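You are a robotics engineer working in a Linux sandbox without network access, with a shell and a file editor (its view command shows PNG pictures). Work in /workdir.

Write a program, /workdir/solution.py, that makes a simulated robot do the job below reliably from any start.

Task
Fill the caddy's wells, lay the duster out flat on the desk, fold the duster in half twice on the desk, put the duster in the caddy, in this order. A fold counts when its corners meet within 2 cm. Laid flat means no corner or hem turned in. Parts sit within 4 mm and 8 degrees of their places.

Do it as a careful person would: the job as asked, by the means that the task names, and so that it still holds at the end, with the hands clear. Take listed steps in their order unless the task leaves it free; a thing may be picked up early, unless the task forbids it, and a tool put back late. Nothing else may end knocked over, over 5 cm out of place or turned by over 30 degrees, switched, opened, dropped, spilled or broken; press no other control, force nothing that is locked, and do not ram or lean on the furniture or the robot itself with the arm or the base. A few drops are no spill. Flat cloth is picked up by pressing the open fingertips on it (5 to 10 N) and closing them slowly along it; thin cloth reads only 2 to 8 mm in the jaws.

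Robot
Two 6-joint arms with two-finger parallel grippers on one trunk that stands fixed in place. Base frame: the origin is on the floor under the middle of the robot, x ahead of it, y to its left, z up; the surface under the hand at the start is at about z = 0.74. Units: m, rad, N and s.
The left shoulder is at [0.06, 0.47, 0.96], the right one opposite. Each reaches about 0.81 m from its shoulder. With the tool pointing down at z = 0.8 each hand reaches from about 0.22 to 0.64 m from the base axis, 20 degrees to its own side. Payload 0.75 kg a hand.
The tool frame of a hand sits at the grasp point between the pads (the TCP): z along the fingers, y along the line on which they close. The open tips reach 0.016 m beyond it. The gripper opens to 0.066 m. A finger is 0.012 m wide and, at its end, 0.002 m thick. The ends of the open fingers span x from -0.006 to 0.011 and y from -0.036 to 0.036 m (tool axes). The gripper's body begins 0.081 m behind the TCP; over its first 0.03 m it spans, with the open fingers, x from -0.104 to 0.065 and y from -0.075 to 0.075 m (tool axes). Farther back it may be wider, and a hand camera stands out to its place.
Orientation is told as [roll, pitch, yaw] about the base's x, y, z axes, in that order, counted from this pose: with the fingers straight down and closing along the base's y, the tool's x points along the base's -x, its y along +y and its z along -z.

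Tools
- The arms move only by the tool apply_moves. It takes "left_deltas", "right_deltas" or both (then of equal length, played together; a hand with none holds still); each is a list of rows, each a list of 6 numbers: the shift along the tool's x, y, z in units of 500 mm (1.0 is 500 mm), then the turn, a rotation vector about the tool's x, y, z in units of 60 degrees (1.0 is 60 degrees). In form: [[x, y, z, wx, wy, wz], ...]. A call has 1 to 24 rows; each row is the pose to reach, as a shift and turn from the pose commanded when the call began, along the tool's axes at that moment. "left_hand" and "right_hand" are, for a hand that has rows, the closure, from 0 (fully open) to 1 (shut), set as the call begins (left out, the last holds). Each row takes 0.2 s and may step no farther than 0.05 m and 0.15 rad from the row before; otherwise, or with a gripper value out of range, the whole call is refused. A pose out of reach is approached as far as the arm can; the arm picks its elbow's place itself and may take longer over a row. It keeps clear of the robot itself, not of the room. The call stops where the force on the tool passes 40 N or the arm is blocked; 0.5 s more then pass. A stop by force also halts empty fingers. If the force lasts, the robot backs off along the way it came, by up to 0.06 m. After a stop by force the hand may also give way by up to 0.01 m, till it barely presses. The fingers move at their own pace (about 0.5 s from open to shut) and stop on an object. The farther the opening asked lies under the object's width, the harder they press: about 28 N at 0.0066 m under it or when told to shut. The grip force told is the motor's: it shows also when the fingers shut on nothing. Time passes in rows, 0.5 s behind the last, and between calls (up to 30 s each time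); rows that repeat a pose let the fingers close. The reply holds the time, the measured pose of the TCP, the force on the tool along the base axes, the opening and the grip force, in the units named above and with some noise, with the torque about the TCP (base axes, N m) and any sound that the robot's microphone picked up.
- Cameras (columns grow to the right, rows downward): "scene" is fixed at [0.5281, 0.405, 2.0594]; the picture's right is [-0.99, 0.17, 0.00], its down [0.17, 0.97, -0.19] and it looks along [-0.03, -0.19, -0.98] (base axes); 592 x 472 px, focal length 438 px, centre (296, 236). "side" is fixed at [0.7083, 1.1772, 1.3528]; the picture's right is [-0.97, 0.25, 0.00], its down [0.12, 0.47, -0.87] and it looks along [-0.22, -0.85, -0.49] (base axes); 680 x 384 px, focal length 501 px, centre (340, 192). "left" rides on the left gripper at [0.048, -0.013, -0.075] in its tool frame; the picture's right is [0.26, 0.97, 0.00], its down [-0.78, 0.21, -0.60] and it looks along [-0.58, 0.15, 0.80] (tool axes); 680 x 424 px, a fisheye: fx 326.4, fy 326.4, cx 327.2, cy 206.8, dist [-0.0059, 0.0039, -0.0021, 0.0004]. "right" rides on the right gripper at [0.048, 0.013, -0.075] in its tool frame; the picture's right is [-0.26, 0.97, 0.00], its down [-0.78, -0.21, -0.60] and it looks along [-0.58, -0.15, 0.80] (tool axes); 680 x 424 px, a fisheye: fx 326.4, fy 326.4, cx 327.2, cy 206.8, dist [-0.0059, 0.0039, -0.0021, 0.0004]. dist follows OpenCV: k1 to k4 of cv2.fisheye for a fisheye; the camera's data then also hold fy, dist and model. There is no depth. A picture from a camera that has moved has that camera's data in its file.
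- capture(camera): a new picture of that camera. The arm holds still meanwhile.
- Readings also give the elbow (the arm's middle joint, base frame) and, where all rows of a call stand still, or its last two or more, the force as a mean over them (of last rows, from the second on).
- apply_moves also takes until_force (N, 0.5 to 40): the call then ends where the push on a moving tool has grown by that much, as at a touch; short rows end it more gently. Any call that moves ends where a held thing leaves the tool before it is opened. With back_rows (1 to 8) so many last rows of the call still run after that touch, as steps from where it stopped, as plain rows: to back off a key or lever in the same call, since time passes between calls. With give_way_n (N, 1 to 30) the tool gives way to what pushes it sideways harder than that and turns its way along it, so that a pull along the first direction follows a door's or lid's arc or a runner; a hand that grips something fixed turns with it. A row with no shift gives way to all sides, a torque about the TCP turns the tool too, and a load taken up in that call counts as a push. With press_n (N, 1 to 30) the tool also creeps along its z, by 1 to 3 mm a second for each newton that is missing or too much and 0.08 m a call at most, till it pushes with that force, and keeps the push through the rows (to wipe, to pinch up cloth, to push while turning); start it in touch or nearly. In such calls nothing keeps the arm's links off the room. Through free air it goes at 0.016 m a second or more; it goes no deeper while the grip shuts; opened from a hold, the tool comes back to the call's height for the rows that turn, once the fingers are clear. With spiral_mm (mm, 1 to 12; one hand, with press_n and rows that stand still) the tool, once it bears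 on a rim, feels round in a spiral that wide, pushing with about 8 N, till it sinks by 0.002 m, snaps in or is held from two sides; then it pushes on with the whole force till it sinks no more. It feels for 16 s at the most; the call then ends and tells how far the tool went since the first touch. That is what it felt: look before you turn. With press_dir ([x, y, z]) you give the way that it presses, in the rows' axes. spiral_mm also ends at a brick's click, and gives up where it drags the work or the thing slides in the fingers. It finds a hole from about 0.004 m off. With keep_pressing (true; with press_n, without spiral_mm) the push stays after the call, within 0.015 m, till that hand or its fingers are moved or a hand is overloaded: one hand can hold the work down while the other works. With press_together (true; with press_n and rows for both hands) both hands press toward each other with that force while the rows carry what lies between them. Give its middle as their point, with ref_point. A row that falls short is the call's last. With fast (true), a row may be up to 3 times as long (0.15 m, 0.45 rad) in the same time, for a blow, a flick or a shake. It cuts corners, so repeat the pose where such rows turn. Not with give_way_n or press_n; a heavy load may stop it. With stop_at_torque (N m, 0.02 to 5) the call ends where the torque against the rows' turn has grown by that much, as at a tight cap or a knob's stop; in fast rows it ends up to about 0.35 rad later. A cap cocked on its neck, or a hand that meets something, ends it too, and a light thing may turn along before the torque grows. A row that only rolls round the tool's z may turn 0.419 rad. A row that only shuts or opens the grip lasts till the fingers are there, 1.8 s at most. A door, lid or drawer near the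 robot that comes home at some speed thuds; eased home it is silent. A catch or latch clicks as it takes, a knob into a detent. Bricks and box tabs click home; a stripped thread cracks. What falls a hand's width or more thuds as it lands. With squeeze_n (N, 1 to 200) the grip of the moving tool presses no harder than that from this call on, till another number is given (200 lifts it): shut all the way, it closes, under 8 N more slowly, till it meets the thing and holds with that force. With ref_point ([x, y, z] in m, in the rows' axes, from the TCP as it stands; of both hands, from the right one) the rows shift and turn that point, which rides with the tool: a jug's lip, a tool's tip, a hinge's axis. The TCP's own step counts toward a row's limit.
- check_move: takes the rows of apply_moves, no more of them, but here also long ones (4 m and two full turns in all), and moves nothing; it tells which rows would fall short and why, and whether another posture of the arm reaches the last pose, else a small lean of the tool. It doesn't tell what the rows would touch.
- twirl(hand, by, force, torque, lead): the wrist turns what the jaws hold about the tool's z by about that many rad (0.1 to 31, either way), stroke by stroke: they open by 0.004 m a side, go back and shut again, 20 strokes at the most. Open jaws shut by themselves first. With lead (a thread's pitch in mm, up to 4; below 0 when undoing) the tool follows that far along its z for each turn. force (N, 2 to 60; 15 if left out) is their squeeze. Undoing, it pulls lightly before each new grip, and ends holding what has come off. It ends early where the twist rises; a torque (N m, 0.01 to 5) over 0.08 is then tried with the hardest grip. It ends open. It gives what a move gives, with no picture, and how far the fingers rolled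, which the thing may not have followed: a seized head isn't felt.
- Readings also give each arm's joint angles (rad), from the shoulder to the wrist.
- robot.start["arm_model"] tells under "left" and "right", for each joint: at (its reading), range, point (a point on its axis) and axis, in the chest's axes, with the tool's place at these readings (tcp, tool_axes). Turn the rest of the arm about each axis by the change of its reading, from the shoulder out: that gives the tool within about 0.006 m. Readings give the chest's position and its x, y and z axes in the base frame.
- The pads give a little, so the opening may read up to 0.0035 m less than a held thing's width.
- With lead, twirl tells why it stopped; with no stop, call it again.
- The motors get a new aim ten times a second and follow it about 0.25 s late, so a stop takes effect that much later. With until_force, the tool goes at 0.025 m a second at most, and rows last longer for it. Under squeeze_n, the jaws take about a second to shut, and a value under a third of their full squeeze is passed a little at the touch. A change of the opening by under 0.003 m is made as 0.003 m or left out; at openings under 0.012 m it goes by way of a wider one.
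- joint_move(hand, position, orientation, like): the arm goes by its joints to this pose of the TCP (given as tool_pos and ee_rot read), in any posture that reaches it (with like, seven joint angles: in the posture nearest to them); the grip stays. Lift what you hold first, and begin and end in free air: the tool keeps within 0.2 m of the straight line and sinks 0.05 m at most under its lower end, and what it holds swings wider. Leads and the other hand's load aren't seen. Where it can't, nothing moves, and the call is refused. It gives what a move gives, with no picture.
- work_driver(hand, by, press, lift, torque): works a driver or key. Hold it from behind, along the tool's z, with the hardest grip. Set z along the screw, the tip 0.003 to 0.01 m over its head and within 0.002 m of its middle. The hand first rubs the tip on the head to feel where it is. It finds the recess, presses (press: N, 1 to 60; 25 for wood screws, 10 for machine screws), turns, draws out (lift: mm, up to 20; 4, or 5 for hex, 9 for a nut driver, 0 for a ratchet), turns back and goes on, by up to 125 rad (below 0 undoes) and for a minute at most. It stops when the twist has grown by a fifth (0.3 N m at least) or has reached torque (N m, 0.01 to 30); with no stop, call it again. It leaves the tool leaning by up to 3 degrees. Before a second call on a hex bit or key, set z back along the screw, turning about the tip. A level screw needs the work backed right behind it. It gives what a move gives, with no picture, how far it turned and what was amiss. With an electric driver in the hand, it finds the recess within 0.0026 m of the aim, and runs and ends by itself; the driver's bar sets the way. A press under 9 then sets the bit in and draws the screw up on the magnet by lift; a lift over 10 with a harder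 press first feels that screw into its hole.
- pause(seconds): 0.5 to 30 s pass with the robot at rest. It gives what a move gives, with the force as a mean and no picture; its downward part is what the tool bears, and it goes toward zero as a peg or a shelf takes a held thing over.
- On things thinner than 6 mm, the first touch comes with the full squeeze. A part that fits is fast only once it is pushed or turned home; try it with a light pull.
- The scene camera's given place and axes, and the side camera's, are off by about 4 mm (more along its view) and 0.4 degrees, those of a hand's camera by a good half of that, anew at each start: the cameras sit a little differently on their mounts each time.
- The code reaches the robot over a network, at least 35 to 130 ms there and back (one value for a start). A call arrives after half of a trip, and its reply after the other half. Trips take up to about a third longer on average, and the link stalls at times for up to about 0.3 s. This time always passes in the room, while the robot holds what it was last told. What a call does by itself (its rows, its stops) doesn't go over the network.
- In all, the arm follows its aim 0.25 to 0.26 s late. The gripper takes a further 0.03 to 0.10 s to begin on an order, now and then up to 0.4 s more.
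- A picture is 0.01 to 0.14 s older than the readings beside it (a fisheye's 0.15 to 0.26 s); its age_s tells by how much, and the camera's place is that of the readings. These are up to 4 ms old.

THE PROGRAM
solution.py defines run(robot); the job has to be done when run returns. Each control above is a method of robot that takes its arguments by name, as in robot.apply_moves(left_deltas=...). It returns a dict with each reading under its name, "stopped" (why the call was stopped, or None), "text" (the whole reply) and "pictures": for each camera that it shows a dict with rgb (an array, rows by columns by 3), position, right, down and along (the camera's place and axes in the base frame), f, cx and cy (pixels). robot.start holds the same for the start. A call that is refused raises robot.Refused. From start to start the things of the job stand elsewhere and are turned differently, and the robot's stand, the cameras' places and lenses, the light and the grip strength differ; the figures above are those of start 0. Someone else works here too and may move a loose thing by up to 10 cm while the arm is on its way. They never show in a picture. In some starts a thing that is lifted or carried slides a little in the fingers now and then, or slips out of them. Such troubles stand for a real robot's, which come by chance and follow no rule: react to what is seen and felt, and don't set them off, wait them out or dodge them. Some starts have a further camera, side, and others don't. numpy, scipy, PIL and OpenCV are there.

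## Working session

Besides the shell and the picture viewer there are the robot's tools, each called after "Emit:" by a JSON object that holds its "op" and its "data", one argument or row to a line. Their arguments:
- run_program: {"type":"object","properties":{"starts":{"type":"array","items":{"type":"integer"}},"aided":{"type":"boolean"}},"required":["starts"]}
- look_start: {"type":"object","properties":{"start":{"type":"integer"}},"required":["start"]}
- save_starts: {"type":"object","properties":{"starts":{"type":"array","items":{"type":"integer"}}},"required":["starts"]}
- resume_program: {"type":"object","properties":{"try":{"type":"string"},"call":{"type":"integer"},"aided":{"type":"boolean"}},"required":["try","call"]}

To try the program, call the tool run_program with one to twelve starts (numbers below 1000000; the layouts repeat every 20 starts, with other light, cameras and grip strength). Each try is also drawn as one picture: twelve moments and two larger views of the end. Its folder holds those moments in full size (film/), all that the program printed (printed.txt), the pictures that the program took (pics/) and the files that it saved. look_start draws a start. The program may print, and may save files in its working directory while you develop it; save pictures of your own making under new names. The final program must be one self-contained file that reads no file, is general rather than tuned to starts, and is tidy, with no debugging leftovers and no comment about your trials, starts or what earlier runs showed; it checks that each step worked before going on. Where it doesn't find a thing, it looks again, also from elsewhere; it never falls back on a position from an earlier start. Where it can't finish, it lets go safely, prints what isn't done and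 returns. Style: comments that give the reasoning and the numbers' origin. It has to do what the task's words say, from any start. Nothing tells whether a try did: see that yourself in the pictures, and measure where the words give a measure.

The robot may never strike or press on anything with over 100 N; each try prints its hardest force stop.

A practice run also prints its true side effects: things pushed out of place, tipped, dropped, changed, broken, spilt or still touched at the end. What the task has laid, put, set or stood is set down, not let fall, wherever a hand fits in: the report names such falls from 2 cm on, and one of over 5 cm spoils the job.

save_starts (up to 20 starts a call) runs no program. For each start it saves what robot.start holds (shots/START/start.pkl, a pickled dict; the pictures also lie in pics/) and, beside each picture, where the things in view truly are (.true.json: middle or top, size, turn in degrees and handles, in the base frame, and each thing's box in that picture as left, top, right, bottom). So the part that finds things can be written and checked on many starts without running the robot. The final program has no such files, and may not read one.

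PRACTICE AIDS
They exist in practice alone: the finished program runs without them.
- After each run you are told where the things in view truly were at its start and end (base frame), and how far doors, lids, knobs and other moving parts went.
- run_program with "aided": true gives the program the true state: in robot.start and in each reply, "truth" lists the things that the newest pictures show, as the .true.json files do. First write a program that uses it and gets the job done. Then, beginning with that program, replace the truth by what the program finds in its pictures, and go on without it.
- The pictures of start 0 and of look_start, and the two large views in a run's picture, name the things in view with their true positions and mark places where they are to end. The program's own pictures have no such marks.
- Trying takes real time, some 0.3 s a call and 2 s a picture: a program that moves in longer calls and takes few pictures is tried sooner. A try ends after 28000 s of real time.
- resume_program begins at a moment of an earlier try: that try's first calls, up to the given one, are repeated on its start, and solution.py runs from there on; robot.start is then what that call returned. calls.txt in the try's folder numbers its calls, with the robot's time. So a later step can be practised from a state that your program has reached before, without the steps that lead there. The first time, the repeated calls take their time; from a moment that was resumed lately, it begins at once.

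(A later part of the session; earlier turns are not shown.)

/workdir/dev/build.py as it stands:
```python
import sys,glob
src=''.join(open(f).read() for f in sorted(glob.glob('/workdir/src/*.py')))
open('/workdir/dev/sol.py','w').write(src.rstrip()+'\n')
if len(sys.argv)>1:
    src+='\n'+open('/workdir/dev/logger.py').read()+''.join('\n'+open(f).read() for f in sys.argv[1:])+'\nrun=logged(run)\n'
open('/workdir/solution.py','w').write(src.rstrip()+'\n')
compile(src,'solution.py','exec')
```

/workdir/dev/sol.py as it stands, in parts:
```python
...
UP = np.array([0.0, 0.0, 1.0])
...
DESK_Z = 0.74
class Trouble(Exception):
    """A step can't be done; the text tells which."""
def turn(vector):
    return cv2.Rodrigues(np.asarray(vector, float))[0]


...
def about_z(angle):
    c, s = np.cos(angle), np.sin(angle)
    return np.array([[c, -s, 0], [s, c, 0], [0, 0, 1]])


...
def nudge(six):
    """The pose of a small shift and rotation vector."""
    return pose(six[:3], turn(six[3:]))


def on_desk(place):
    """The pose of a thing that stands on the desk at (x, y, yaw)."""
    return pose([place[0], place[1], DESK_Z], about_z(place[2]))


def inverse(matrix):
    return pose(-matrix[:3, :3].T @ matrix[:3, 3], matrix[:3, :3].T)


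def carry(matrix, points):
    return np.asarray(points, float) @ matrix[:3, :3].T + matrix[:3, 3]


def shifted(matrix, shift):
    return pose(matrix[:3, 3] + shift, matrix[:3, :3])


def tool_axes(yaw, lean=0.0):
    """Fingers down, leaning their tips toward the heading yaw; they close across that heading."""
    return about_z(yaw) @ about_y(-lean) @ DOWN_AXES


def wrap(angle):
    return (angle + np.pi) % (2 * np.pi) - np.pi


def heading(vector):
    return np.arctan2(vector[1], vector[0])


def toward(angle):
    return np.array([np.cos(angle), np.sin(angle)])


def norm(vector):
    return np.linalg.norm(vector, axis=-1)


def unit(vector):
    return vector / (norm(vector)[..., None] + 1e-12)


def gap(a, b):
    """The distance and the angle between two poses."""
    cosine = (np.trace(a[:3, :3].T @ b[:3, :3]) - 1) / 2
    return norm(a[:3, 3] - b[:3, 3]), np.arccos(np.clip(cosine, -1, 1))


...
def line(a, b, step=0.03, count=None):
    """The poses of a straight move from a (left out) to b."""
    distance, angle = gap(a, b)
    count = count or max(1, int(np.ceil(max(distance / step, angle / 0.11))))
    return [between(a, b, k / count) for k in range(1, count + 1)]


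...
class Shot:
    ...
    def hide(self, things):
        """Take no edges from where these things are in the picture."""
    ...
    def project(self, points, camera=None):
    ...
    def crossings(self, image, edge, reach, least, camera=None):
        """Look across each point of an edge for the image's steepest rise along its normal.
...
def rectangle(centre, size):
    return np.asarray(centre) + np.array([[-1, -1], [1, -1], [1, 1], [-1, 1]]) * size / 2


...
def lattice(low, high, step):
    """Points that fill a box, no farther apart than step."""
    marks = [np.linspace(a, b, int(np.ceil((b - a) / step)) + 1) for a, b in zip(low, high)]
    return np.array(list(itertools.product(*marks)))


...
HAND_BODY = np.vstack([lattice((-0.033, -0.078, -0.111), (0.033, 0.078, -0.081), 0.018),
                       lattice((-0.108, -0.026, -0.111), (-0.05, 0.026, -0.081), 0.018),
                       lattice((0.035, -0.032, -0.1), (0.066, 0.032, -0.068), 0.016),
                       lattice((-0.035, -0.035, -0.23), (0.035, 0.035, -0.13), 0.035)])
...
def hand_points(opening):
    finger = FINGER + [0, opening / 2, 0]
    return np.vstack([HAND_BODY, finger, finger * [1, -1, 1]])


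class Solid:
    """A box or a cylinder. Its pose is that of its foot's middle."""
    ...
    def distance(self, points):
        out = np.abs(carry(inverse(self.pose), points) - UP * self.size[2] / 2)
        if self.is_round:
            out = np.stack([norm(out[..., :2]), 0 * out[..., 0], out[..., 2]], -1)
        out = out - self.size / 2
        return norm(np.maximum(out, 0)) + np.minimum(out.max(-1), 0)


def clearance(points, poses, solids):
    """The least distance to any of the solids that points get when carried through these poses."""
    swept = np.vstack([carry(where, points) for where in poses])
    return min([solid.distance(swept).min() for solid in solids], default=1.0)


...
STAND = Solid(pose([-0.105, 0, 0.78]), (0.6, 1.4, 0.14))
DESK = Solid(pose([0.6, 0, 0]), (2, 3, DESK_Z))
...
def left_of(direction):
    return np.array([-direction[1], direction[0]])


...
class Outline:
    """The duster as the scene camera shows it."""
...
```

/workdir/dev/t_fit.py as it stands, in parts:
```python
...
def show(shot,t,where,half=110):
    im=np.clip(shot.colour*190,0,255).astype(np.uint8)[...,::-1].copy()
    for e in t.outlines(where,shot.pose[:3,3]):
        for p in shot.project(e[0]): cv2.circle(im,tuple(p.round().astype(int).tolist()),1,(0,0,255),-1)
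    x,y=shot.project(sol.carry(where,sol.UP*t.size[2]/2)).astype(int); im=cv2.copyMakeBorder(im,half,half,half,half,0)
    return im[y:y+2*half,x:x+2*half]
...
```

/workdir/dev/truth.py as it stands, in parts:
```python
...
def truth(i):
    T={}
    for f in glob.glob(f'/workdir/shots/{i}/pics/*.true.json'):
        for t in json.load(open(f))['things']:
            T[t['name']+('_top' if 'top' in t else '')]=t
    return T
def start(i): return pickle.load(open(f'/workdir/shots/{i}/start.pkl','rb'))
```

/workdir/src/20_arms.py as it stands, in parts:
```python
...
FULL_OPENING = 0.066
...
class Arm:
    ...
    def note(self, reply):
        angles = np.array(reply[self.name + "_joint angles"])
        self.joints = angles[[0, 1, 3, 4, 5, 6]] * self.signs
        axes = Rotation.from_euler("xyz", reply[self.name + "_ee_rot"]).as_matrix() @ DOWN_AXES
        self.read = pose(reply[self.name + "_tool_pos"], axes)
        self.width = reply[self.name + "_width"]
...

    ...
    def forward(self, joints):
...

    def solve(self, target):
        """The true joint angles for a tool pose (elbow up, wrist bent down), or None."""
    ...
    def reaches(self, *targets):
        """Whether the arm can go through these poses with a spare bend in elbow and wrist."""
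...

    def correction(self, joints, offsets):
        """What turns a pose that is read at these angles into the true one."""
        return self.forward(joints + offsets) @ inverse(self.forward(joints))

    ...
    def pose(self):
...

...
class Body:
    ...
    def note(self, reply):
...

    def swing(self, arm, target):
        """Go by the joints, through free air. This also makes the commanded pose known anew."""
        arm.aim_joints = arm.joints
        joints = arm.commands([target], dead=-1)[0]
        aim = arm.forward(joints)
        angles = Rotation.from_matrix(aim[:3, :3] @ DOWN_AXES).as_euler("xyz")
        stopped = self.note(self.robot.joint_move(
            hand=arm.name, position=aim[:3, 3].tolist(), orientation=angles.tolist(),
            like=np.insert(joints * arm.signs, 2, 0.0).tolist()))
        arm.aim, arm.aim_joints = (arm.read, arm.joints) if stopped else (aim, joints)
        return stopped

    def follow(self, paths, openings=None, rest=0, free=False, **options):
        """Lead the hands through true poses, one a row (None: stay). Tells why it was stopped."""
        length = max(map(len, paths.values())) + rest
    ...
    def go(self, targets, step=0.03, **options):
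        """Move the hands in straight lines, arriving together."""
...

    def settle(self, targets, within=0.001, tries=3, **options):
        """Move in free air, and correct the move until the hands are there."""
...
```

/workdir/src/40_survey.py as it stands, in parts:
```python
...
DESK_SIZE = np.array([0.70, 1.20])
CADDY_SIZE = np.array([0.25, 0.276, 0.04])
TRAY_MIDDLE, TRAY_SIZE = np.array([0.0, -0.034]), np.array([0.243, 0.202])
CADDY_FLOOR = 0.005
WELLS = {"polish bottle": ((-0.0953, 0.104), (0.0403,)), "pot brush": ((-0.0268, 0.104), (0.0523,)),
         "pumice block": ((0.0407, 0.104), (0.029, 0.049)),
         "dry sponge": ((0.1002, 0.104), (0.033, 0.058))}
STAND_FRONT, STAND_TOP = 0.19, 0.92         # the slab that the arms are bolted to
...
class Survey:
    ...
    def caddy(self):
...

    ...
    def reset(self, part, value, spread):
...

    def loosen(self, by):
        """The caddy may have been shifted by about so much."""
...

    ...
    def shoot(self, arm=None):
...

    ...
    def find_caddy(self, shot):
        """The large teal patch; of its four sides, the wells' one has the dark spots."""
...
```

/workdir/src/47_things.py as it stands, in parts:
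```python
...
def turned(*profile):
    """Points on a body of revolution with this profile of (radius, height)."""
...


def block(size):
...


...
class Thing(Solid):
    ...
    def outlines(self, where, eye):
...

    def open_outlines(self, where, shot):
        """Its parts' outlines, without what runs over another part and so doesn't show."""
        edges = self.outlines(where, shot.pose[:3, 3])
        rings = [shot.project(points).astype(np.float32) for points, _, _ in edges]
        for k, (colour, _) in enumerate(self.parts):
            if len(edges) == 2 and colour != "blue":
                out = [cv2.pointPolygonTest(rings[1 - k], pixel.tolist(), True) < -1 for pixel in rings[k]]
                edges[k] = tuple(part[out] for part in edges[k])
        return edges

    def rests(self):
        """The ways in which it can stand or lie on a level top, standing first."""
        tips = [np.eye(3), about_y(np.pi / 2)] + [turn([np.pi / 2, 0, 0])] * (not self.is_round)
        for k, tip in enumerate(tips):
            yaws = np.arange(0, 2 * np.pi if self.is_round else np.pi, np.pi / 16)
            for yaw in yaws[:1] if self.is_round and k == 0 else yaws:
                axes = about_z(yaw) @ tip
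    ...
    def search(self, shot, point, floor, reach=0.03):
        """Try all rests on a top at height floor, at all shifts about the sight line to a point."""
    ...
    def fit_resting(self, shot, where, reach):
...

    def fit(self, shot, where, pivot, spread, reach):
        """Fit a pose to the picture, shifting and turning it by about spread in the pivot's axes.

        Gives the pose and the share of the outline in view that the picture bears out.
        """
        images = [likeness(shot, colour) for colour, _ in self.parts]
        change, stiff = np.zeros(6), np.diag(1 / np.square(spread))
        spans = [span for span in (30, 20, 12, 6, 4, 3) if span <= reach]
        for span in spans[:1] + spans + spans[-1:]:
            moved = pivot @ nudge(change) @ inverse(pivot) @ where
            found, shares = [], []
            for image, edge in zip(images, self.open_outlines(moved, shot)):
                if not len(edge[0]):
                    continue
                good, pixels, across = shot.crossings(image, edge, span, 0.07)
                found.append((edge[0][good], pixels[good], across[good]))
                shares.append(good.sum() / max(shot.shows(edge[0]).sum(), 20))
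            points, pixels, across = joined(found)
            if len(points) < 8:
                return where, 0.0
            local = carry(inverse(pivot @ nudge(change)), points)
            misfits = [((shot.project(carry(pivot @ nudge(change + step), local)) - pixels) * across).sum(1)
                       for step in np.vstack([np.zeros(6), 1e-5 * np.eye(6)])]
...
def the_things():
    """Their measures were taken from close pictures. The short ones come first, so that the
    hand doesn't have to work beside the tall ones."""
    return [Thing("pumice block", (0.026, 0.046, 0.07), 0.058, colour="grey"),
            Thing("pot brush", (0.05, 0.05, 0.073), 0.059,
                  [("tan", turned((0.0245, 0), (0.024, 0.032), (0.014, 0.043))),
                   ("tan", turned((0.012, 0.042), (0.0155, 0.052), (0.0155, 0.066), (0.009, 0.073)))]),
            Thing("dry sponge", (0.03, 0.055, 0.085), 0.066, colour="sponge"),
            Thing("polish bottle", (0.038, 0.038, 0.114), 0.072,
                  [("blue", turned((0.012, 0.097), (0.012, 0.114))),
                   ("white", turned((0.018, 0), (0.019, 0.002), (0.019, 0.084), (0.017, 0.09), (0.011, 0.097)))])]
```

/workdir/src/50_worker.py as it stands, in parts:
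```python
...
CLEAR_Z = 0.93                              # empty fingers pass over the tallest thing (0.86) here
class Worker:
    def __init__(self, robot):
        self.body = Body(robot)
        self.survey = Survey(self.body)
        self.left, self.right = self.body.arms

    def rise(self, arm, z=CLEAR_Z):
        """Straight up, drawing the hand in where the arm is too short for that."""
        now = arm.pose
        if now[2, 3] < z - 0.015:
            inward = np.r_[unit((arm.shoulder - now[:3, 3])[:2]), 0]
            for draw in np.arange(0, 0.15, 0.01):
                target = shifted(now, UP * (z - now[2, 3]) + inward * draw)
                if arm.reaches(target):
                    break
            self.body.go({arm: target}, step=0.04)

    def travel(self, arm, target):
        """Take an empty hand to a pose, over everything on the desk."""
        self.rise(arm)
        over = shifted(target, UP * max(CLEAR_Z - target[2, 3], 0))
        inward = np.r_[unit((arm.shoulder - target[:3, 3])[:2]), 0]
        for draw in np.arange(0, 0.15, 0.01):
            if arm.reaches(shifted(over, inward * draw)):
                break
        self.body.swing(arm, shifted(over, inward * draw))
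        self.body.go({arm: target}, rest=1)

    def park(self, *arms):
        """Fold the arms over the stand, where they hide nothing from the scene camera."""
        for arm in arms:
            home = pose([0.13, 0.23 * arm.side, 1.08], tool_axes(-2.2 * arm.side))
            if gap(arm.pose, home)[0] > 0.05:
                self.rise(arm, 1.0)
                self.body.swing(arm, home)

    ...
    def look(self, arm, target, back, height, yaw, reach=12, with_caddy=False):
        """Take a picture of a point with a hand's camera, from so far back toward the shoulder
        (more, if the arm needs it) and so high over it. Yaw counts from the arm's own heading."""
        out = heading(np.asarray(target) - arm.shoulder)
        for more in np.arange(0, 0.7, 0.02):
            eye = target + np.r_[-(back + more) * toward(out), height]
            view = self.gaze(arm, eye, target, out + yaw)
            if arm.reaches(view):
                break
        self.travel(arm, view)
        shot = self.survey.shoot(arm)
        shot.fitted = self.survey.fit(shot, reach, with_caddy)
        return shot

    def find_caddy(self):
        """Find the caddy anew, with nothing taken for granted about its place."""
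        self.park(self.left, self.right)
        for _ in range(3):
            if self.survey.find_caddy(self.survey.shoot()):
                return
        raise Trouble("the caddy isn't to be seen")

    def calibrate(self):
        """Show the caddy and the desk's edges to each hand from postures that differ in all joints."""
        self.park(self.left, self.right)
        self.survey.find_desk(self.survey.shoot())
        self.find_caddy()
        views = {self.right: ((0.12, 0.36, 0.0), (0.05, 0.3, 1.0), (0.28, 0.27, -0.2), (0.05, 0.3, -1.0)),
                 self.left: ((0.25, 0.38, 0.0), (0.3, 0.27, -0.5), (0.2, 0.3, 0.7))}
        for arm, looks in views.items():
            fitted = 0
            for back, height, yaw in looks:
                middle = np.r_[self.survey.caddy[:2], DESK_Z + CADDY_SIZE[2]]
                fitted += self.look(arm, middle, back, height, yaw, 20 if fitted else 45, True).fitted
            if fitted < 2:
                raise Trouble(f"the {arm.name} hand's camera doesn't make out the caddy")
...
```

```bash
cd /workdir && python3 - <<'E'
s=open('/workdir/src/47_things.py').read()
s=s.replace('''turned((0.0245, 0), (0.024, 0.032), (0.014, 0.043))''','''turned((0.025, 0), (0.0245, 0.032), (0.014, 0.043))''')
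s=s.replace('''(0.0155, 0.052), (0.0155, 0.066)''','''(0.0158, 0.052), (0.0158, 0.066)''')
s=s.replace('''    def open_outlines(self, where, shot):
        """Its parts' outlines, without what runs over another part and so doesn't show."""
        edges = self.outlines(where, shot.pose[:3, 3])
        rings = [shot.project(points).astype(np.float32) for points, _, _ in edges]
        for k, (colour, _) in enumerate(self.parts):
            if len(edges) == 2 and colour != "blue":
                out = [cv2.pointPolygonTest(rings[1 - k], pixel.tolist(), True) < -1 for pixel in rings[k]]
                edges[k] = tuple(part[out] for part in edges[k])
        return edges
''','''    def open_outlines(self, where, shot):
        """Its parts' outlines, without what runs over another part or is down in the well."""
        edges = self.outlines(where, shot.pose[:3, 3])
        rings = [shot.project(points).astype(np.float32) for points, _, _ in edges]
        for k, (colour, _) in enumerate(self.parts):
            shows = edges[k][0][:, 2] > (RIM_Z + 0.002 if self.in_well else 0)
            if len(edges) == 2 and colour != "blue":
                shows &= [cv2.pointPolygonTest(rings[1 - k], pixel.tolist(), True) < -1
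                          for pixel in rings[k]]
            edges[k] = tuple(part[shows] for part in edges[k])
        return edges

    def filling(self, where):
        return carry(where, lattice(self.size * (-0.5, -0.5, 0), self.size * (0.5, 0.5, 1), 0.015)
                     if not self.is_round else self.points[::4])
''')
s=s.replace("def fit(self, shot, where, pivot, spread, reach):","def fit(self, shot, where, pivot, spread, reach, least=0.07):").replace("shot.crossings(image, edge, span, 0.07)","shot.crossings(image, edge, span, least)")
open('/workdir/src/47_things.py','w').write(s)
s=open('/workdir/src/40_survey.py').read()
s=s.replace("CADDY_FLOOR = 0.005\n","CADDY_FLOOR, RIM_Z = 0.005, DESK_Z + CADDY_SIZE[2]\n")
open('/workdir/src/40_survey.py','w').write(s)

s=open('/workdir/src/20_arms.py').read()
s=s.replace('''    def correction(self, joints, offsets):''','''    def over(self, target, z):
        """That pose raised to z, and drawn in if the arm is too short for it there (or None)."""
        inward = np.r_[unit((self.shoulder - target[:3, 3])[:2]), 0]
        raised = (shifted(target, UP * max(z - target[2, 3], 0) + inward * draw)
                  for draw in np.arange(0, 0.15, 0.01))
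        return next((where for where in raised if self.reaches(where)), None)

    def arc(self, a, b, step=0.03):
        """The poses from a (left out) to b when all joints turn evenly; all are in reach."""
        first, last = self.solve(a), self.solve(b)
        if first is None or last is None:
            return line(a, b, step)
        count = max(len(line(a, b, step)), int(np.abs(last - first).max() / 0.13) + 1)
        return [self.forward(joints) for joints in np.linspace(first, last, count + 1)[1:]]

    def correction(self, joints, offsets):''')
s=s.replace('''        stopped = self.note(self.robot.joint_move(
            hand=arm.name, position=aim[:3, 3].tolist(), orientation=angles.tolist(),
            like=np.insert(joints * arm.signs, 2, 0.0).tolist()))
''','''        try:
            stopped = self.note(self.robot.joint_move(
                hand=arm.name, position=aim[:3, 3].tolist(), orientation=angles.tolist(),
                like=np.insert(joints * arm.signs, 2, 0.0).tolist()))
        except self.robot.Refused:
            arm.aim_joints = commanded
            return self.follow({arm: arm.arc(arm.pose, target)})
''').replace("        arm.aim_joints = arm.joints\n        joints = arm.commands","        commanded, arm.aim_joints = arm.aim_joints, arm.joints\n        joints = arm.commands")
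open('/workdir/src/20_arms.py','w').write(s)

s=open('/workdir/src/50_worker.py').read()
old=s[s.index("        self.left, self.right = self.body.arms"):s.index("    def park(self")]
new='''        self.left, self.right = self.body.arms
        self.things = the_things()
        self.cloth = None                   # the duster's outline, as last seen

    def well(self, thing):
        """The pose that a thing has in its well."""
        return on_desk(self.survey.caddy) @ pose([*WELLS[thing.name][0], CADDY_FLOOR])

    def others(self, but=None):
        """The things whose places are known; those in wells go with the caddy."""
        for thing in self.things:
            if thing.in_well and thing is not but:
                thing.pose = self.well(thing)
        return [thing for thing in self.things if thing is not but and thing.pose is not None]

    def obstacles(self, but=None):
        return self.others(but) + [STAND, Solid(on_desk(self.survey.caddy), CADDY_SIZE)]

    def rise(self, arm, z=CLEAR_Z):
        target = arm.over(arm.pose, z)
        if arm.pose[2, 3] < z - 0.015 and target is not None:
            self.body.go({arm: target}, step=0.04)

    def travel(self, arm, target):
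        """Take an empty hand to a pose, over everything on the desk."""
        over = arm.over(target, CLEAR_Z)
        self.rise(arm)
        self.body.swing(arm, target if over is None else over)
        self.body.go({arm: target}, rest=1)

'''
s=s.replace(old,new)
s=s.replace('''        shot = self.survey.shoot(arm)
        shot.fitted = self.survey.fit(shot, reach, with_caddy)
        return shot
''','''        shot = self.survey.shoot(arm)
        shot.hide(self.others())
        shot.fitted = self.survey.fit(shot, reach, with_caddy)
        return shot

    def see_caddy(self, arm, doubt):
        """Take a hand's picture and fit the caddy to it, which may be off by about doubt."""
        shot = self.survey.shoot(arm)
        shot.hide(self.others())
        self.survey.loosen(doubt)
        shot.fitted = any(self.survey.fit(shot, reach) for reach in (12, 30))
        return shot

    def overview(self):
        """With the arms out of the way, see where the caddy and the duster are now."""
        self.park(self.left, self.right)
        shot = self.survey.shoot()
        shot.hide([thing for thing in self.others() if thing.in_well])
        self.survey.loosen(0.003)
        if not self.survey.fit(shot, 6):
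            self.find_caddy()
        shot.hide([])
        self.cloth = Outline(shot)
        return shot
''')
open('/workdir/src/50_worker.py','w').write(s)
E
cat > src/60_caddy.py <<'E'
# ---------------------------------------------------------------------------------------------
# Shifting the caddy. Its wells may lie beyond the arms' reach, and it may stand where the hands
# need room for the duster. It is slid by a wall of its tray, and put back in the end.
# ---------------------------------------------------------------------------------------------
WALL_GRIPS = ([(x, -0.1363, 0.0) for x in (-0.07, 0, 0.07)]         # x, y and the wall's heading
              + [(x, y, np.pi / 2) for x in (-0.1233, 0.1233) for y in (-0.085, -0.035, 0.015)])
WALL_OPENING = 0.032


def spots_of(places, points):
    """Where points of the caddy are when it stands at each of these (x, y, yaw)."""
    spots = np.exp(1j * places[:, 2:]) * (np.asarray(points) @ [1, 1j])
    return np.stack([spots.real, spots.imag], -1) + places[:, None, :2]


def room_at(places, points):
    """How far the nearest of these points is from the caddy at each of these places."""
    local = ((points @ [1, 1j]) - (places[:, :2] @ [1, 1j])[:, None]) * np.exp(-1j * places[:, 2:])
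    out = np.abs(np.stack([local.real, local.imag], -1)) - CADDY_SIZE[:2] / 2
    return (norm(np.maximum(out, 0)) + np.minimum(out.max(-1), 0)).min(1)


class Porter(Worker):
    def caddy_goal(self, cost_of):
        """The best place that the caddy can be slid to without touching anything (or None).

        A cost of 1 is worth 0.1 m or 45 degrees of sliding, and so is sliding it at all.
        """
        now, desk = self.survey.caddy, self.survey.desk
        moves = lattice((-20, -20, -18), (20, 20, 18), 1) * [0.02, 0.02, np.pi / 18]
        corners = spots_of(now + moves, rectangle((0, 0), CADDY_SIZE[:2])) - desk[:2]
        # It may jut out a little over the desk's right end; the wall behind it mustn't touch.
        fits = ((corners > -DESK_SIZE / 2 - [0, 0.03]) & (corners < DESK_SIZE / 2 - 0.01)).all((1, 2))
        fits &= corners[..., 0].min(1) + desk[0] > STAND_FRONT + 0.03
        cost = cost_of(now + moves) + np.where(
            moves.any(1), np.where(fits, 1, np.inf) + norm(moves[:, :2]) / 0.1 + np.abs(moves[:, 2]) / 0.8, 0)
        order = np.argsort(cost)[:min(4000, np.isfinite(cost).sum())]
        points = [thing.filling(thing.pose)[:, :2] for thing in self.others() if not thing.in_well]
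        points = np.vstack(points + [self.cloth.points[::10] if self.cloth.found else np.zeros((1, 2))])
        points = np.unique(np.round(points / 0.008), axis=0) * 0.008
        if not len(order):
            return None
        # It strays by up to 2 cm from its way, so nothing may come nearer than it is or than that.
        room = np.min([room_at(now + part * moves[order], points) for part in np.linspace(0, 1, 13)], 0)
        cost = cost[order] + np.where(room < min(0.02, room_at(now[None], points)[0] - 0.002), np.inf,
                                      np.maximum(0.045 - room, 0) / 0.025 * moves[order].any(1))
        return now + moves[order[cost.argmin()]] if np.isfinite(cost.min()) else None

    def wall_grip(self, places):
        """The arm and the grip (in the caddy's frame) that last longest along these places."""
        move, options = places[-1] - places[0], []
        twist = 0.7 * np.clip(move[2] / 0.3, -1, 1)
        things = [(thing.in_well, thing) for thing in self.others()]
        for arm, (x, y, along), flip, lean in itertools.product(
                self.body.arms, WALL_GRIPS, (0, np.pi), (0, 0.25, -0.25, 0.5, -0.5)):
            grip = pose([x, y, CADDY_SIZE[2] - 0.003], tool_axes(along + flip, lean))
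            first = on_desk(places[0]) @ grip
            if not arm.reaches(shifted(first, UP * 0.05), first):
                continue
            count, last = 0, first
            for place in places:
                hands = [twisted(on_desk(place) @ grip, twist * part) for part in (0, 1)]
                back = on_desk(places[0]) @ inverse(on_desk(place))     # what rides along stays put
                points = hand_points(WALL_OPENING)
                if not arm.reaches(last, *hands) or clearance(points, hands, [STAND]) < 0.01 or any(
                        clearance(points, [back @ hand if rides else hand for hand in hands], [thing]) < 0.008
                        for rides, thing in things):
                    break
                count, last = count + 1, hands[0]
            # The grip is little more than a pivot: it does best in line with the way, and pulling.
            lever = about_z(places[0][2])[:2, :2] @ [x, y]
            strain = abs(lever @ left_of(move)) * 30 - lever @ move[:2] * 10
            options.append((-count + abs(lean) + strain + 0.3 * (lean < 0), count, arm, grip))
        options = [option for option in options if option[1] > 1]
        return min(options, key=lambda option: option[0])[1:] if options else None

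    def stroke(self, goal):
        """Slide the caddy toward a place as far as one grip allows."""
        now = self.survey.caddy
        move = goal - now
        places = np.linspace(now, goal, int(np.ceil(max(norm(move[:2]) / 0.03, abs(move[2]) / 0.17))) + 1)
        choice = self.wall_grip(places)
        if choice is None:
            raise Trouble("no hand can take hold of the caddy")
        count, arm, grip = choice
        self.body.grip({arm: WALL_OPENING})
        self.travel(arm, shifted(on_desk(now) @ grip, UP * 0.05))
        if not self.see_caddy(arm, 0.004).fitted or norm(self.survey.caddy - now) > 0.06:
            return
        self.body.settle({arm: shifted(on_desk(self.survey.caddy) @ grip, UP * 0.025)}, 0.002)
        self.body.go({arm: on_desk(self.survey.caddy) @ grip}, step=0.015, rest=1)
        if arm.pose[2, 3] < RIM_Z + 0.006:  # else a finger has come down on the wall
            self.body.grip({arm: 0}, rows=2, squeeze_n=200)
            self.drag_caddy(arm, grip, list(places[1:count]) + [places[count - 1]] * 3)
        self.body.grip({arm: WALL_OPENING})
        self.rise(arm, RIM_Z + 0.06)

    def drag_caddy(self, arm, grip, places):
        """The pads are narrow, so the caddy turns only once the hand is twisted well ahead of it."""
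        twist, along = 0.0, unit(np.cross(UP, grip[:3, 1]))
        for place in places:
            hand = twisted(on_desk(place) @ grip, twist)
            if not arm.reaches(arm.pose, hand) or arm.width < 0.001:
                return
            stopped = self.body.go({arm: hand}, step=0.015, rest=1)
            # Guess its place from where the hand is, and let the scene camera correct that.
            yaw = place[2] - 0.3 * (place[2] - self.survey.caddy[2])
            self.survey.reset("caddy", np.r_[(arm.pose[:3, 3] - about_z(yaw) @ grip[:3, 3])[:2], yaw],
                              [0.01, 0.01, 0.1])
            shot = self.survey.shoot()
            shot.hide(self.others())
            if not self.survey.fit(shot, 12) or (stopped and "force" in stopped):
                return
            slid = carry(inverse(on_desk(self.survey.caddy)), arm.pose[:3, 3]) - grip[:3, 3]
            miss = wrap(place[2] - self.survey.caddy[2])
            if norm(slid) > 0.025 or abs(miss) > 0.35 or (np.all(place == places[-1]) and abs(miss) < 0.035):
                return
            place_along = along * (slid @ along)
            grip, twist = shifted(grip, 0.7 * place_along), np.clip(twist + 1.2 * miss, -0.9, 0.9)

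    def slide_caddy(self, goal, within=0.012):
        """The goal's yaw tells the way round. Tells whether the caddy got there."""
        turned_so_far = self.survey.caddy[2]
        for strokes in range(8):
            turned_so_far += wrap(self.survey.caddy[2] - turned_so_far)
            move = np.r_[goal[:2] - self.survey.caddy[:2], goal[2] - turned_so_far]
            there = norm(move[:2]) < within and abs(move[2]) < 6 * within
            if there or strokes == 7:
                return there
            self.stroke(self.survey.caddy + move)
            self.overview()


def twisted(where, angle):
    return pose(where[:3, 3], about_z(angle) @ where[:3, :3])


E
cat > src/65_fill.py <<'E'
# ---------------------------------------------------------------------------------------------
# Filling the wells. They leave only 1.2 mm of play and have no chamfer, so each thing is lined up
# in the picture of the hand that holds it.
# ---------------------------------------------------------------------------------------------
EASY_REACH = 0.6                            # from the shoulder, with the fingers straight down


class Filler(Porter):
    def examine(self, thing, point):
        """Look closely at a spot. If the thing is there, note how it stands or lies."""
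        arm = min(self.body.arms, key=lambda arm: norm(point - arm.shoulder) + 0.25 * (arm is self.left))
        in_tray = np.all(np.abs(carry(inverse(on_desk(self.survey.caddy)), point)[:2]) < CADDY_SIZE[:2] / 2)
        thing.pose = None
        for back, yaw in ((0.07, 0.0), (0.0, 0.8)):
            shot = self.look(arm, np.r_[point[:2], RIM_Z], back, 0.23, yaw)
            where, share = thing.search(shot, point, DESK_Z + CADDY_FLOOR * in_tray)
            if share > 0.68:
                thing.pose = where
            if share > 0.68 or share < 0.3:
                break
        return thing.pose is not None

    def take_stock(self):
        """See where everything is, and look closely at what isn't where it was."""
        shot = self.overview()
        for thing in self.things:
            if thing.in_well:
                continue
            spots = thing.spots(shot, self.survey.desk)
            if thing.pose is not None:
                last = carry(thing.pose, thing.parts[0][1].mean(0))
                if any(norm((spot - last)[:2]) < 0.025 for spot in spots[:2]):
                    continue
                spots.insert(1, last)
            if not any(self.examine(thing, spot) for spot in spots) and not self.hunt(thing):
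                raise Trouble(f"the {thing.name} isn't to be seen")

    def hunt(self, thing):
        """Search the desk with the hands' cameras."""
        for arm, x, y in ((self.right, 0.4, -0.4), (self.right, 0.4, -0.1), (self.right, 0.65, -0.25),
                          (self.left, 0.45, 0.15), (self.left, 0.5, 0.45)):
            shot = self.look(arm, np.array([x, y, DESK_Z]), 0.08, 0.42, 0.0)
            if any(self.examine(thing, spot) for spot in thing.spots(shot, self.survey.desk)[:2]):
                return True
            self.park(self.left, self.right)
        return False

    def grasps(self, thing, arm, least_lean):
        """(cost, grasp in the thing's frame, width there) of all that this arm can do now."""
        solids, found = self.obstacles(thing), []
        for yaw in np.arange(0, 2 * np.pi, np.pi / 12 if thing.is_round else np.pi / 2):
            width = 2 * thing.parts[-1][1][:, 0].max() if thing.is_round else abs(
                left_of(toward(yaw))) @ thing.size[:2]
            points = hand_points(min(width + 0.026, FULL_OPENING))
            for lean, back in itertools.product(np.arange(least_lean, 1.3, 0.15), (0, 0.008)):
                grasp = pose(UP * thing.hold, tool_axes(yaw, lean)) @ pose(-UP * back)
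                hand = thing.pose @ grasp
                way = [shifted(hand, UP * z) for z in (0.06, 0.03, 0)]
                if hand[2, 2] > -0.45 or abs(hand[2, 1]) > 0.3 or not arm.reaches(*way):
                    continue
                room = min(clearance(points, way, solids), clearance(HAND_BODY, way, [thing, DESK]),
                           clearance(points, [hand], [DESK]) + 0.005)
                if room > 0.005:
                    found.append((self.strain(arm, hand, room) + 0.5 * abs(lean) + 30 * back
                                  + 10 * width, grasp, width))
        return sorted(found, key=lambda entry: entry[0])

    @staticmethod
    def strain(arm, hand, room):
        """A pose costs the more, the tighter the room, the straighter the elbow and the farther the
        wrist is rolled."""
        joints = arm.solve(hand)
        return max(0.02 - room, 0) * 40 + max(0.75 - joints[2], 0) + 0.05 * joints[5] ** 2

    def way_between(self, arm, thing, grasp, hand, goal):
        """The lowest clear way for a held thing: if it slips out, it doesn't fall far."""
        points = np.vstack([hand_points(0.04), thing.filling(inverse(grasp))])
        for z in (RIM_Z + 0.018, 0.84, 0.88):
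            ends = [arm.over(end, z + end[2, 3] - thing.filling(end @ inverse(grasp))[:, 2].min())
                    for end in (hand, goal)]
            if ends[0] is None or ends[1] is None:
                return None
            way = arm.arc(*ends, step=0.025)
            if clearance(points, way, self.obstacles(thing) + [DESK]) > 0.01:
                return line(hand, ends[0], 0.015) + way + line(ends[1], goal, 0.02)
        return None

    def plan_move(self, thing, goals, least_lean):
        """The cheapest (arm, grasp, width, goal) that takes a thing to one of the (cost, pose)."""
        solids, plans = self.obstacles(thing), []
        for arm in self.body.arms:
            near = [(cost, goal) for cost, goal in goals if norm((goal[:3, 3] - arm.shoulder)[:2]) < 0.76]
            for cost, grasp, width in self.grasps(thing, arm, least_lean)[:40] if near else []:
                if plans and cost > min(plan[0] for plan in plans) + 0.2:
                    break
                for extra, goal in near:
                    way = [shifted(goal @ grasp, UP * z) for z in (0.05, 0.025, 0)]
                    if arm.reaches(*way):
                        room = min(clearance(hand_points(width + 0.012), way, solids) + 0.006,
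                                   clearance(HAND_BODY, way, solids + [DESK]))
                        if room > 0.005:
                            plans.append((cost + extra + self.strain(arm, way[-1], room), arm, grasp, width, goal))
        for _, arm, grasp, width, goal in sorted(plans, key=lambda plan: plan[0])[:30]:
            if self.way_between(arm, thing, grasp, thing.pose @ grasp, shifted(goal @ grasp, UP * 0.05)):
                return arm, grasp, width, goal
        return None

    def plan_to_well(self, thing):
        """The camera has to be on the side that the thing's foot swings to, so no negative lean."""
        yaws = np.arange(0, 2 * np.pi, np.pi / 12 if thing.is_round else np.pi)
        return self.plan_move(thing, [(0, twisted(self.well(thing), yaw)) for yaw in yaws], 0)

    def plan_to_desk(self, thing):
        """To a free spot in easy reach of the right hand, clear of where the caddy may turn."""
        desk = self.survey.desk
        spots = lattice((0.29, -0.6, DESK_Z), (0.56, 0.06, DESK_Z), 0.03)
        room = np.min([solid.distance(spots + UP * 0.02) for solid in self.others(thing)]
                      + [norm(spots[:, :2] - self.survey.caddy[:2]) - 0.2,
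                         (DESK_SIZE / 2 - np.abs(spots[:, :2] - desk[:2])).min(1) + 0.02]
                      + [norm(spots[:, None, :2] - self.cloth.points).min(1)] * self.cloth.found, 0)
        out = norm((spots - self.right.shoulder)[:, :2])
        costs = 3 * norm(spots - thing.pose[:3, 3]) + 30 * np.maximum(0.09 - room, 0)
        costs[(room < 0.055) | (out < 0.3) | (out > EASY_REACH - 0.02)] = np.inf
        best = [k for k in np.argsort(costs) if np.isfinite(costs[k])]
        return self.plan_move(thing, [(costs[k], pose(spots[k], about_z(yaw))) for k in best[:6] + best[6::5]
                                      for yaw in np.arange(0, 2 * np.pi, np.pi / 4)], -1.2)

    def pick(self, arm, thing, grasp, width):
        """Tells whether the thing is in the fingers."""
        self.body.grip({arm: min(width + 0.026, FULL_OPENING)})
        self.travel(arm, shifted(thing.pose @ grasp, UP * 0.06))
        for height in (0.06, 0):
            shot = self.survey.shoot(arm)
            shot.hide(self.others(thing))
            where, share = thing.fit_resting(shot, thing.pose, 30 if height else 12)
            moved = gap(where, thing.pose)[0]
            if share < 0.55 or not arm.reaches(where @ grasp):
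                thing.pose = None
                return False
            # The play in the gears shifts camera and fingers alike, so aim by the picture.
            thing.pose, aim = where, arm.pose @ inverse(self.survey.hand(shot)) @ where @ grasp
            if height and moved > 0.004:
                self.body.go({arm: shifted(aim, UP * height)})
            self.body.settle({arm: aim}, 0.0015, 2, step=0.02)
        self.body.grip({arm: 0}, rows=2, squeeze_n=200)
        if thing.name == "dry sponge":
            thing.squash = 1 + np.abs(grasp[:3, 1]).round() * (arm.width / width - 1)
        thing.held, thing.held_width = inverse(grasp), arm.width
        return arm.width > 0.3 * width

    def see_held(self, arm, thing, shot):
        """Where the held thing is. It may have slid or swung between the pads."""
        if arm.width < 0.5 * thing.held_width:
            return None
        shot.hide(self.others(thing))
        hand, best = self.survey.hand(shot), (None, 0.45)
        for slide, swing in [(0, 0)] + list(itertools.product((0, 0.008, 0.018), (0, 0.2, -0.2))):
            where, share = thing.fit(shot, hand @ nudge([0, 0, slide, 0, swing, 0]) @ thing.held, hand,
                                     (0.004, 0.002, 0.004, 0.015, 0.05, 0.02), 20, 0.18)
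            best = max(best, (where, share), key=lambda fit: fit[1])
            if best[1] > 0.8:
                break
        if best[0] is not None:
            thing.pose, thing.held = best[0], inverse(hand) @ best[0]
        return best[0]

    def bring(self, arm, thing, goal):
        """Carry the held thing to a pose. Tells whether it is still in the fingers."""
        way = self.way_between(arm, thing, inverse(thing.held), arm.pose, goal @ inverse(thing.held))
        stopped = self.body.follow({arm: way}, rest=1) if way else "no way"
        thing.pose = arm.pose @ thing.held
        return not stopped and arm.width > 0.5 * thing.held_width

    def aim_held(self, arm, thing, seen, goal, z):
        """The tool pose that stands the held thing upright over its goal, with its foot at z."""
        spin = heading((seen[:3, :3] @ goal[:3, :3].T)[:2, 0])
        goal = twisted(goal, spin if thing.is_round else np.pi * np.round(spin / np.pi))
        return shifted(goal, UP * (z - goal[2, 3])) @ inverse(seen) @ arm.pose

    def insert(self, arm, thing):
        """From just over its well, put the held thing in. Tells whether it went down all the way."""
        for attempt in range(4):
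            for step in range(6):
                shot = self.see_caddy(arm, 0.001 if step else 0.003)
                seen = self.see_held(arm, thing, shot)
                if seen is None or not shot.fitted:
                    return False
                aim = self.aim_held(arm, thing, seen, self.well(thing), RIM_Z + 0.005)
                miss = carry(aim @ inverse(arm.pose), carry(seen, block(thing.size * [0.7, 0.7, 0]))) - carry(
                    seen, block(thing.size * [0.7, 0.7, 0]))
                self.trace(thing, seen, miss, shot)
                if not arm.reaches(aim) or norm(miss).max() > 0.04:
                    return False
                if norm(miss[:, :2]).max() < 0.0006 + 0.0002 * step and norm(miss).max() < 0.004:
                    break
                self.body.settle({arm: aim}, 0.0005, 2)
            down = shifted(aim, -UP * 0.016)
            self.body.follow({arm: line(aim, down, 0.004)}, rest=1)
            if arm.pose[2, 3] < down[2, 3] + 0.005:
                thing.in_well = True
                floor = self.aim_held(arm, thing, arm.pose @ thing.held, self.well(thing), DESK_Z + CADDY_FLOOR)
                floor = shifted(down, UP * (floor[2, 3] - down[2, 3] - 0.001))
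                self.body.follow({arm: line(down, floor, 0.007)}, rest=1)
                if arm.pose[2, 3] < floor[2, 3] + 0.008:
                    return True
                thing.in_well = False
            self.body.go({arm: shifted(aim, UP * 0.003)}, step=0.008, rest=1)
        return False

    def release(self, arm, thing, width):
        self.body.grip({arm: min(width + 0.012, FULL_OPENING)}, rows=2)
        thing.squash = np.ones(3)
        self.rise(arm, arm.pose[2, 3] + 0.06)

    def seated(self, arm, thing):
        """Whether the hand's picture shows the thing all the way down in its well."""
        shot = self.see_caddy(arm, 0.002)
        shot.hide(self.others(thing))
        well = self.well(thing)
        where, share = thing.fit(shot, well, shifted(well, UP * 0.03), (0.003, 0.003, 0.006, 0.04, 0.04, 0.04), 12)
        self.trace(thing, where, share, shot)
        return share > 0.5 and abs(where[2, 3] - well[2, 3]) < 0.009 and where[2, 2] > 0.985

    def set_down(self, arm, thing, width, goal):
        """Stand the held thing on the desk."""
        if self.bring(arm, thing, shifted(goal, UP * 0.015)):
            seen = self.see_held(arm, thing, self.survey.shoot(arm))
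            seen = thing.pose if seen is None else seen
            aim = self.aim_held(arm, thing, seen, twisted(goal, heading(seen[:2, 0]) - heading(goal[:2, 0])), DESK_Z)
            self.body.go({arm: shifted(aim, UP * 0.006)}, step=0.01)
            self.body.go({arm: shifted(aim, -UP * 0.002)}, step=0.004, rest=1)
        thing.pose = arm.pose @ thing.held
        self.release(arm, thing, width)

    def move_thing(self, thing, plan, to_well):
        arm, grasp, width, goal = plan
        stood = thing.pose
        if not self.pick(arm, thing, grasp, width):
            self.release(arm, thing, FULL_OPENING)
        elif not to_well:
            self.set_down(arm, thing, width, goal)
        elif self.bring(arm, thing, shifted(goal, UP * 0.05)) and self.insert(arm, thing):
            self.release(arm, thing, width)
            thing.in_well = self.seated(arm, thing)
        elif arm.width > 0.5 * thing.held_width:
            self.set_down(arm, thing, width, stood)
        else:
            self.release(arm, thing, width)
            thing.pose = None

    def reach_cost(self, places):
        """What the caddy's places cost for the right hand's reach to the empty wells."""
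        wells = spots_of(places, [WELLS[thing.name][0] for thing in self.things if not thing.in_well])
        out = norm(wells - self.right.shoulder[:2]).max(1)
        return np.where(out > EASY_REACH + 0.055, np.inf, np.maximum(out - EASY_REACH, 0) / 0.04)

    def fill_wells(self):
        for _ in range(16):
            self.take_stock()
            loose = [thing for thing in self.things if not thing.in_well]
            if not loose:
                return
            goal = self.caddy_goal(self.reach_cost)
            if goal is not None and np.any(goal != self.survey.caddy):
                self.slide_caddy(goal, 0.02)
                continue
            plans = ((thing, self.plan_to_well(thing)) for thing in loose)
            thing, plan = next(((thing, plan) for thing, plan in plans if plan), (None, None))
            if plan:
                self.move_thing(thing, plan, True)
                continue
            # Nothing can go in from where it is: stand the thing that is in the way somewhere else.
            loose.sort(key=lambda thing: norm(thing.pose[:2, 3] - self.survey.caddy[:2]))
            plans = ((thing, self.plan_to_desk(thing)) for thing in loose)
            thing, plan = next(((thing, plan) for thing, plan in plans if plan), (None, None))
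            if not plan:
                break
            self.move_thing(thing, plan, False)
        raise Trouble("not all things could be put in their wells")

    def trace(self, *args):
        pass


E
python3 dev/build.py
cat > dev/t_plan.py <<'E'
from replay import *; import cv2,time; from truth import *
class R: pass
def world(i):
    r=R(); r.start=start(i); r.capture=lambda camera: r.start; r.Refused=Exception
    w=getattr(sol,'Job',sol.Filler)(r); T=truth(i); s=w.survey
    s.reset('caddy',[*T['caddy']['centre'][:2],np.radians(T['caddy']['yaw'])],[1,1,1]); s.reset('desk',[*T['desk_top']['top'][:2],0],[1,1,1])
    for t in w.things: t.pose=sol.on_desk([*T[t.name]['centre'][:2],np.radians(T[t.name]['yaw'])])
    w.cloth=sol.Outline(s.shoot()); return w,T
def slide(w,goal,out):
    s=w.survey; out.append('MOVE%s'%((goal-s.caddy)*[100,100,57.3]).round().astype(int).tolist())
    for k in range(5):
        now=s.caddy; move=goal-now
        if sol.norm(move)<1e-6: break
        places=np.linspace(now,goal,int(np.ceil(max(sol.norm(move[:2])/.03,abs(move[2])/.17)))+1); c=w.wall_grip(places)
        if c is None: out.append('NOGRIP'); return False
        out.append(c[1].name[0]+str(c[0])); s.reset('caddy',places[c[0]-1],[1,1,1])
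    return True
def fill(w,out):
    s=w.survey
    for _ in range(10):
        loose=[t for t in w.things if not t.in_well]
        if not loose: break
        goal=w.caddy_goal(w.reach_cost)
        if goal is not None and np.any(goal!=s.caddy):
            if not slide(w,goal,out): break
            continue
        for t in loose:
            p=w.plan_to_well(t)
            if p: out.append('%s:%s%d/%d'%(t.name[:3],p[0].name[0],np.degrees(np.arccos(-p[1][2,2])),p[2]*1000)); t.in_well=True; break
        else:
            loose.sort(key=lambda t: sol.norm(t.pose[:2,3]-s.caddy[:2]))
            for t in loose:
                p=w.plan_to_desk(t)
                if p: out.append('STAGE %s:%s %s'%(t.name[:3],p[0].name[0],p[3][:2,3].round(2))); t.pose=p[3]; break
            else: out.append('STUCK'); break
if __name__=='__main__':
  for i in range(20):
    w,T=world(i); out=[]; t0=time.time(); fill(w,out)
    print(i,*out,'%.0fs'%(time.time()-t0))
E
cd dev; python3 t_plan.py
```

```text
0 pum:r0/26 pot:r8/31 dry:r0/30 STAGE pol:r [ 0.37 -0.3 ] STAGE pol:r [ 0.37 -0.3 ] STAGE pol:r [ 0.37 -0.3 ] STAGE pol:r [ 0.37 -0.3 ] STAGE pol:r [ 0.37 -0.3 ] STAGE pol:r [ 0.37 -0.3 ] STAGE pol:r [ 0.37 -0.3 ] 63s
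1 MOVE[-4, -6, 30] r5 pum:r0/26 pot:r0/31 dry:r25/30 pol:r0/38 4s
2 MOVE[-4, 0, -60] r8 pum:r0/26 pot:r0/31 dry:r0/30 pol:r8/38 4s
3 pot:r0/31 dry:r25/30 pol:r8/38 pum:r34/26 4s
4 pum:r0/46 pot:r0/31 dry:r8/55 pol:r0/38 3s
5 MOVE[0, 0, 110] r13 pum:r0/26 pot:r0/31 dry:r8/30 pol:r0/38 4s
6 MOVE[0, -2, 90] r11 pum:r0/26 pot:r0/31 dry:r8/30 pol:r0/38 4s
7 MOVE[-4, -8, -50] r7 pum:r0/46 pot:r0/31 dry:r0/30 pol:r8/38 3s
8 MOVE[0, 0, -110] r10 r3 r2 pum:r0/26 pot:r0/31 dry:r25/55 pol:r8/38 3s
9 MOVE[0, 0, -30] r5 pum:r0/26 pot:r0/31 dry:r0/30 pol:r8/38 4s
10 MOVE[0, 0, 70] r9 pum:r0/26 pot:r0/31 dry:r8/30 pol:r0/38 4s
11 pum:r0/26 pot:r0/31 dry:r17/55 pol:r0/38 3s
12 MOVE[-8, 0, -60] r8 pum:r0/26 pot:r0/31 dry:r17/55 pol:r8/38 3s
13 MOVE[0, 0, 70] r9 pum:r0/26 pot:r0/31 dry:r25/30 pol:r0/38 3s
14 MOVE[-2, 0, -80] r10 pum:r0/26 pot:r0/31 dry:r0/30 pol:r8/38 3s
15 MOVE[0, 0, 40] r6 pum:r0/26 pot:r0/31 dry:r34/30 pol:r0/38 4s
16 MOVE[4, 0, 120] r9 r4 NOGRIP 0s
17 MOVE[0, 2, 120] r13 r2 pum:r0/46 pot:r0/31 dry:r0/30 pol:r0/38 4s
18 MOVE[-2, -12, 0] l6 pum:l25/46 pot:r0/31 dry:l8/55 pol:r0/38 2s
19 pum:r8/26 pot:r0/31 dry:r25/55 pol:r0/38 3s
```

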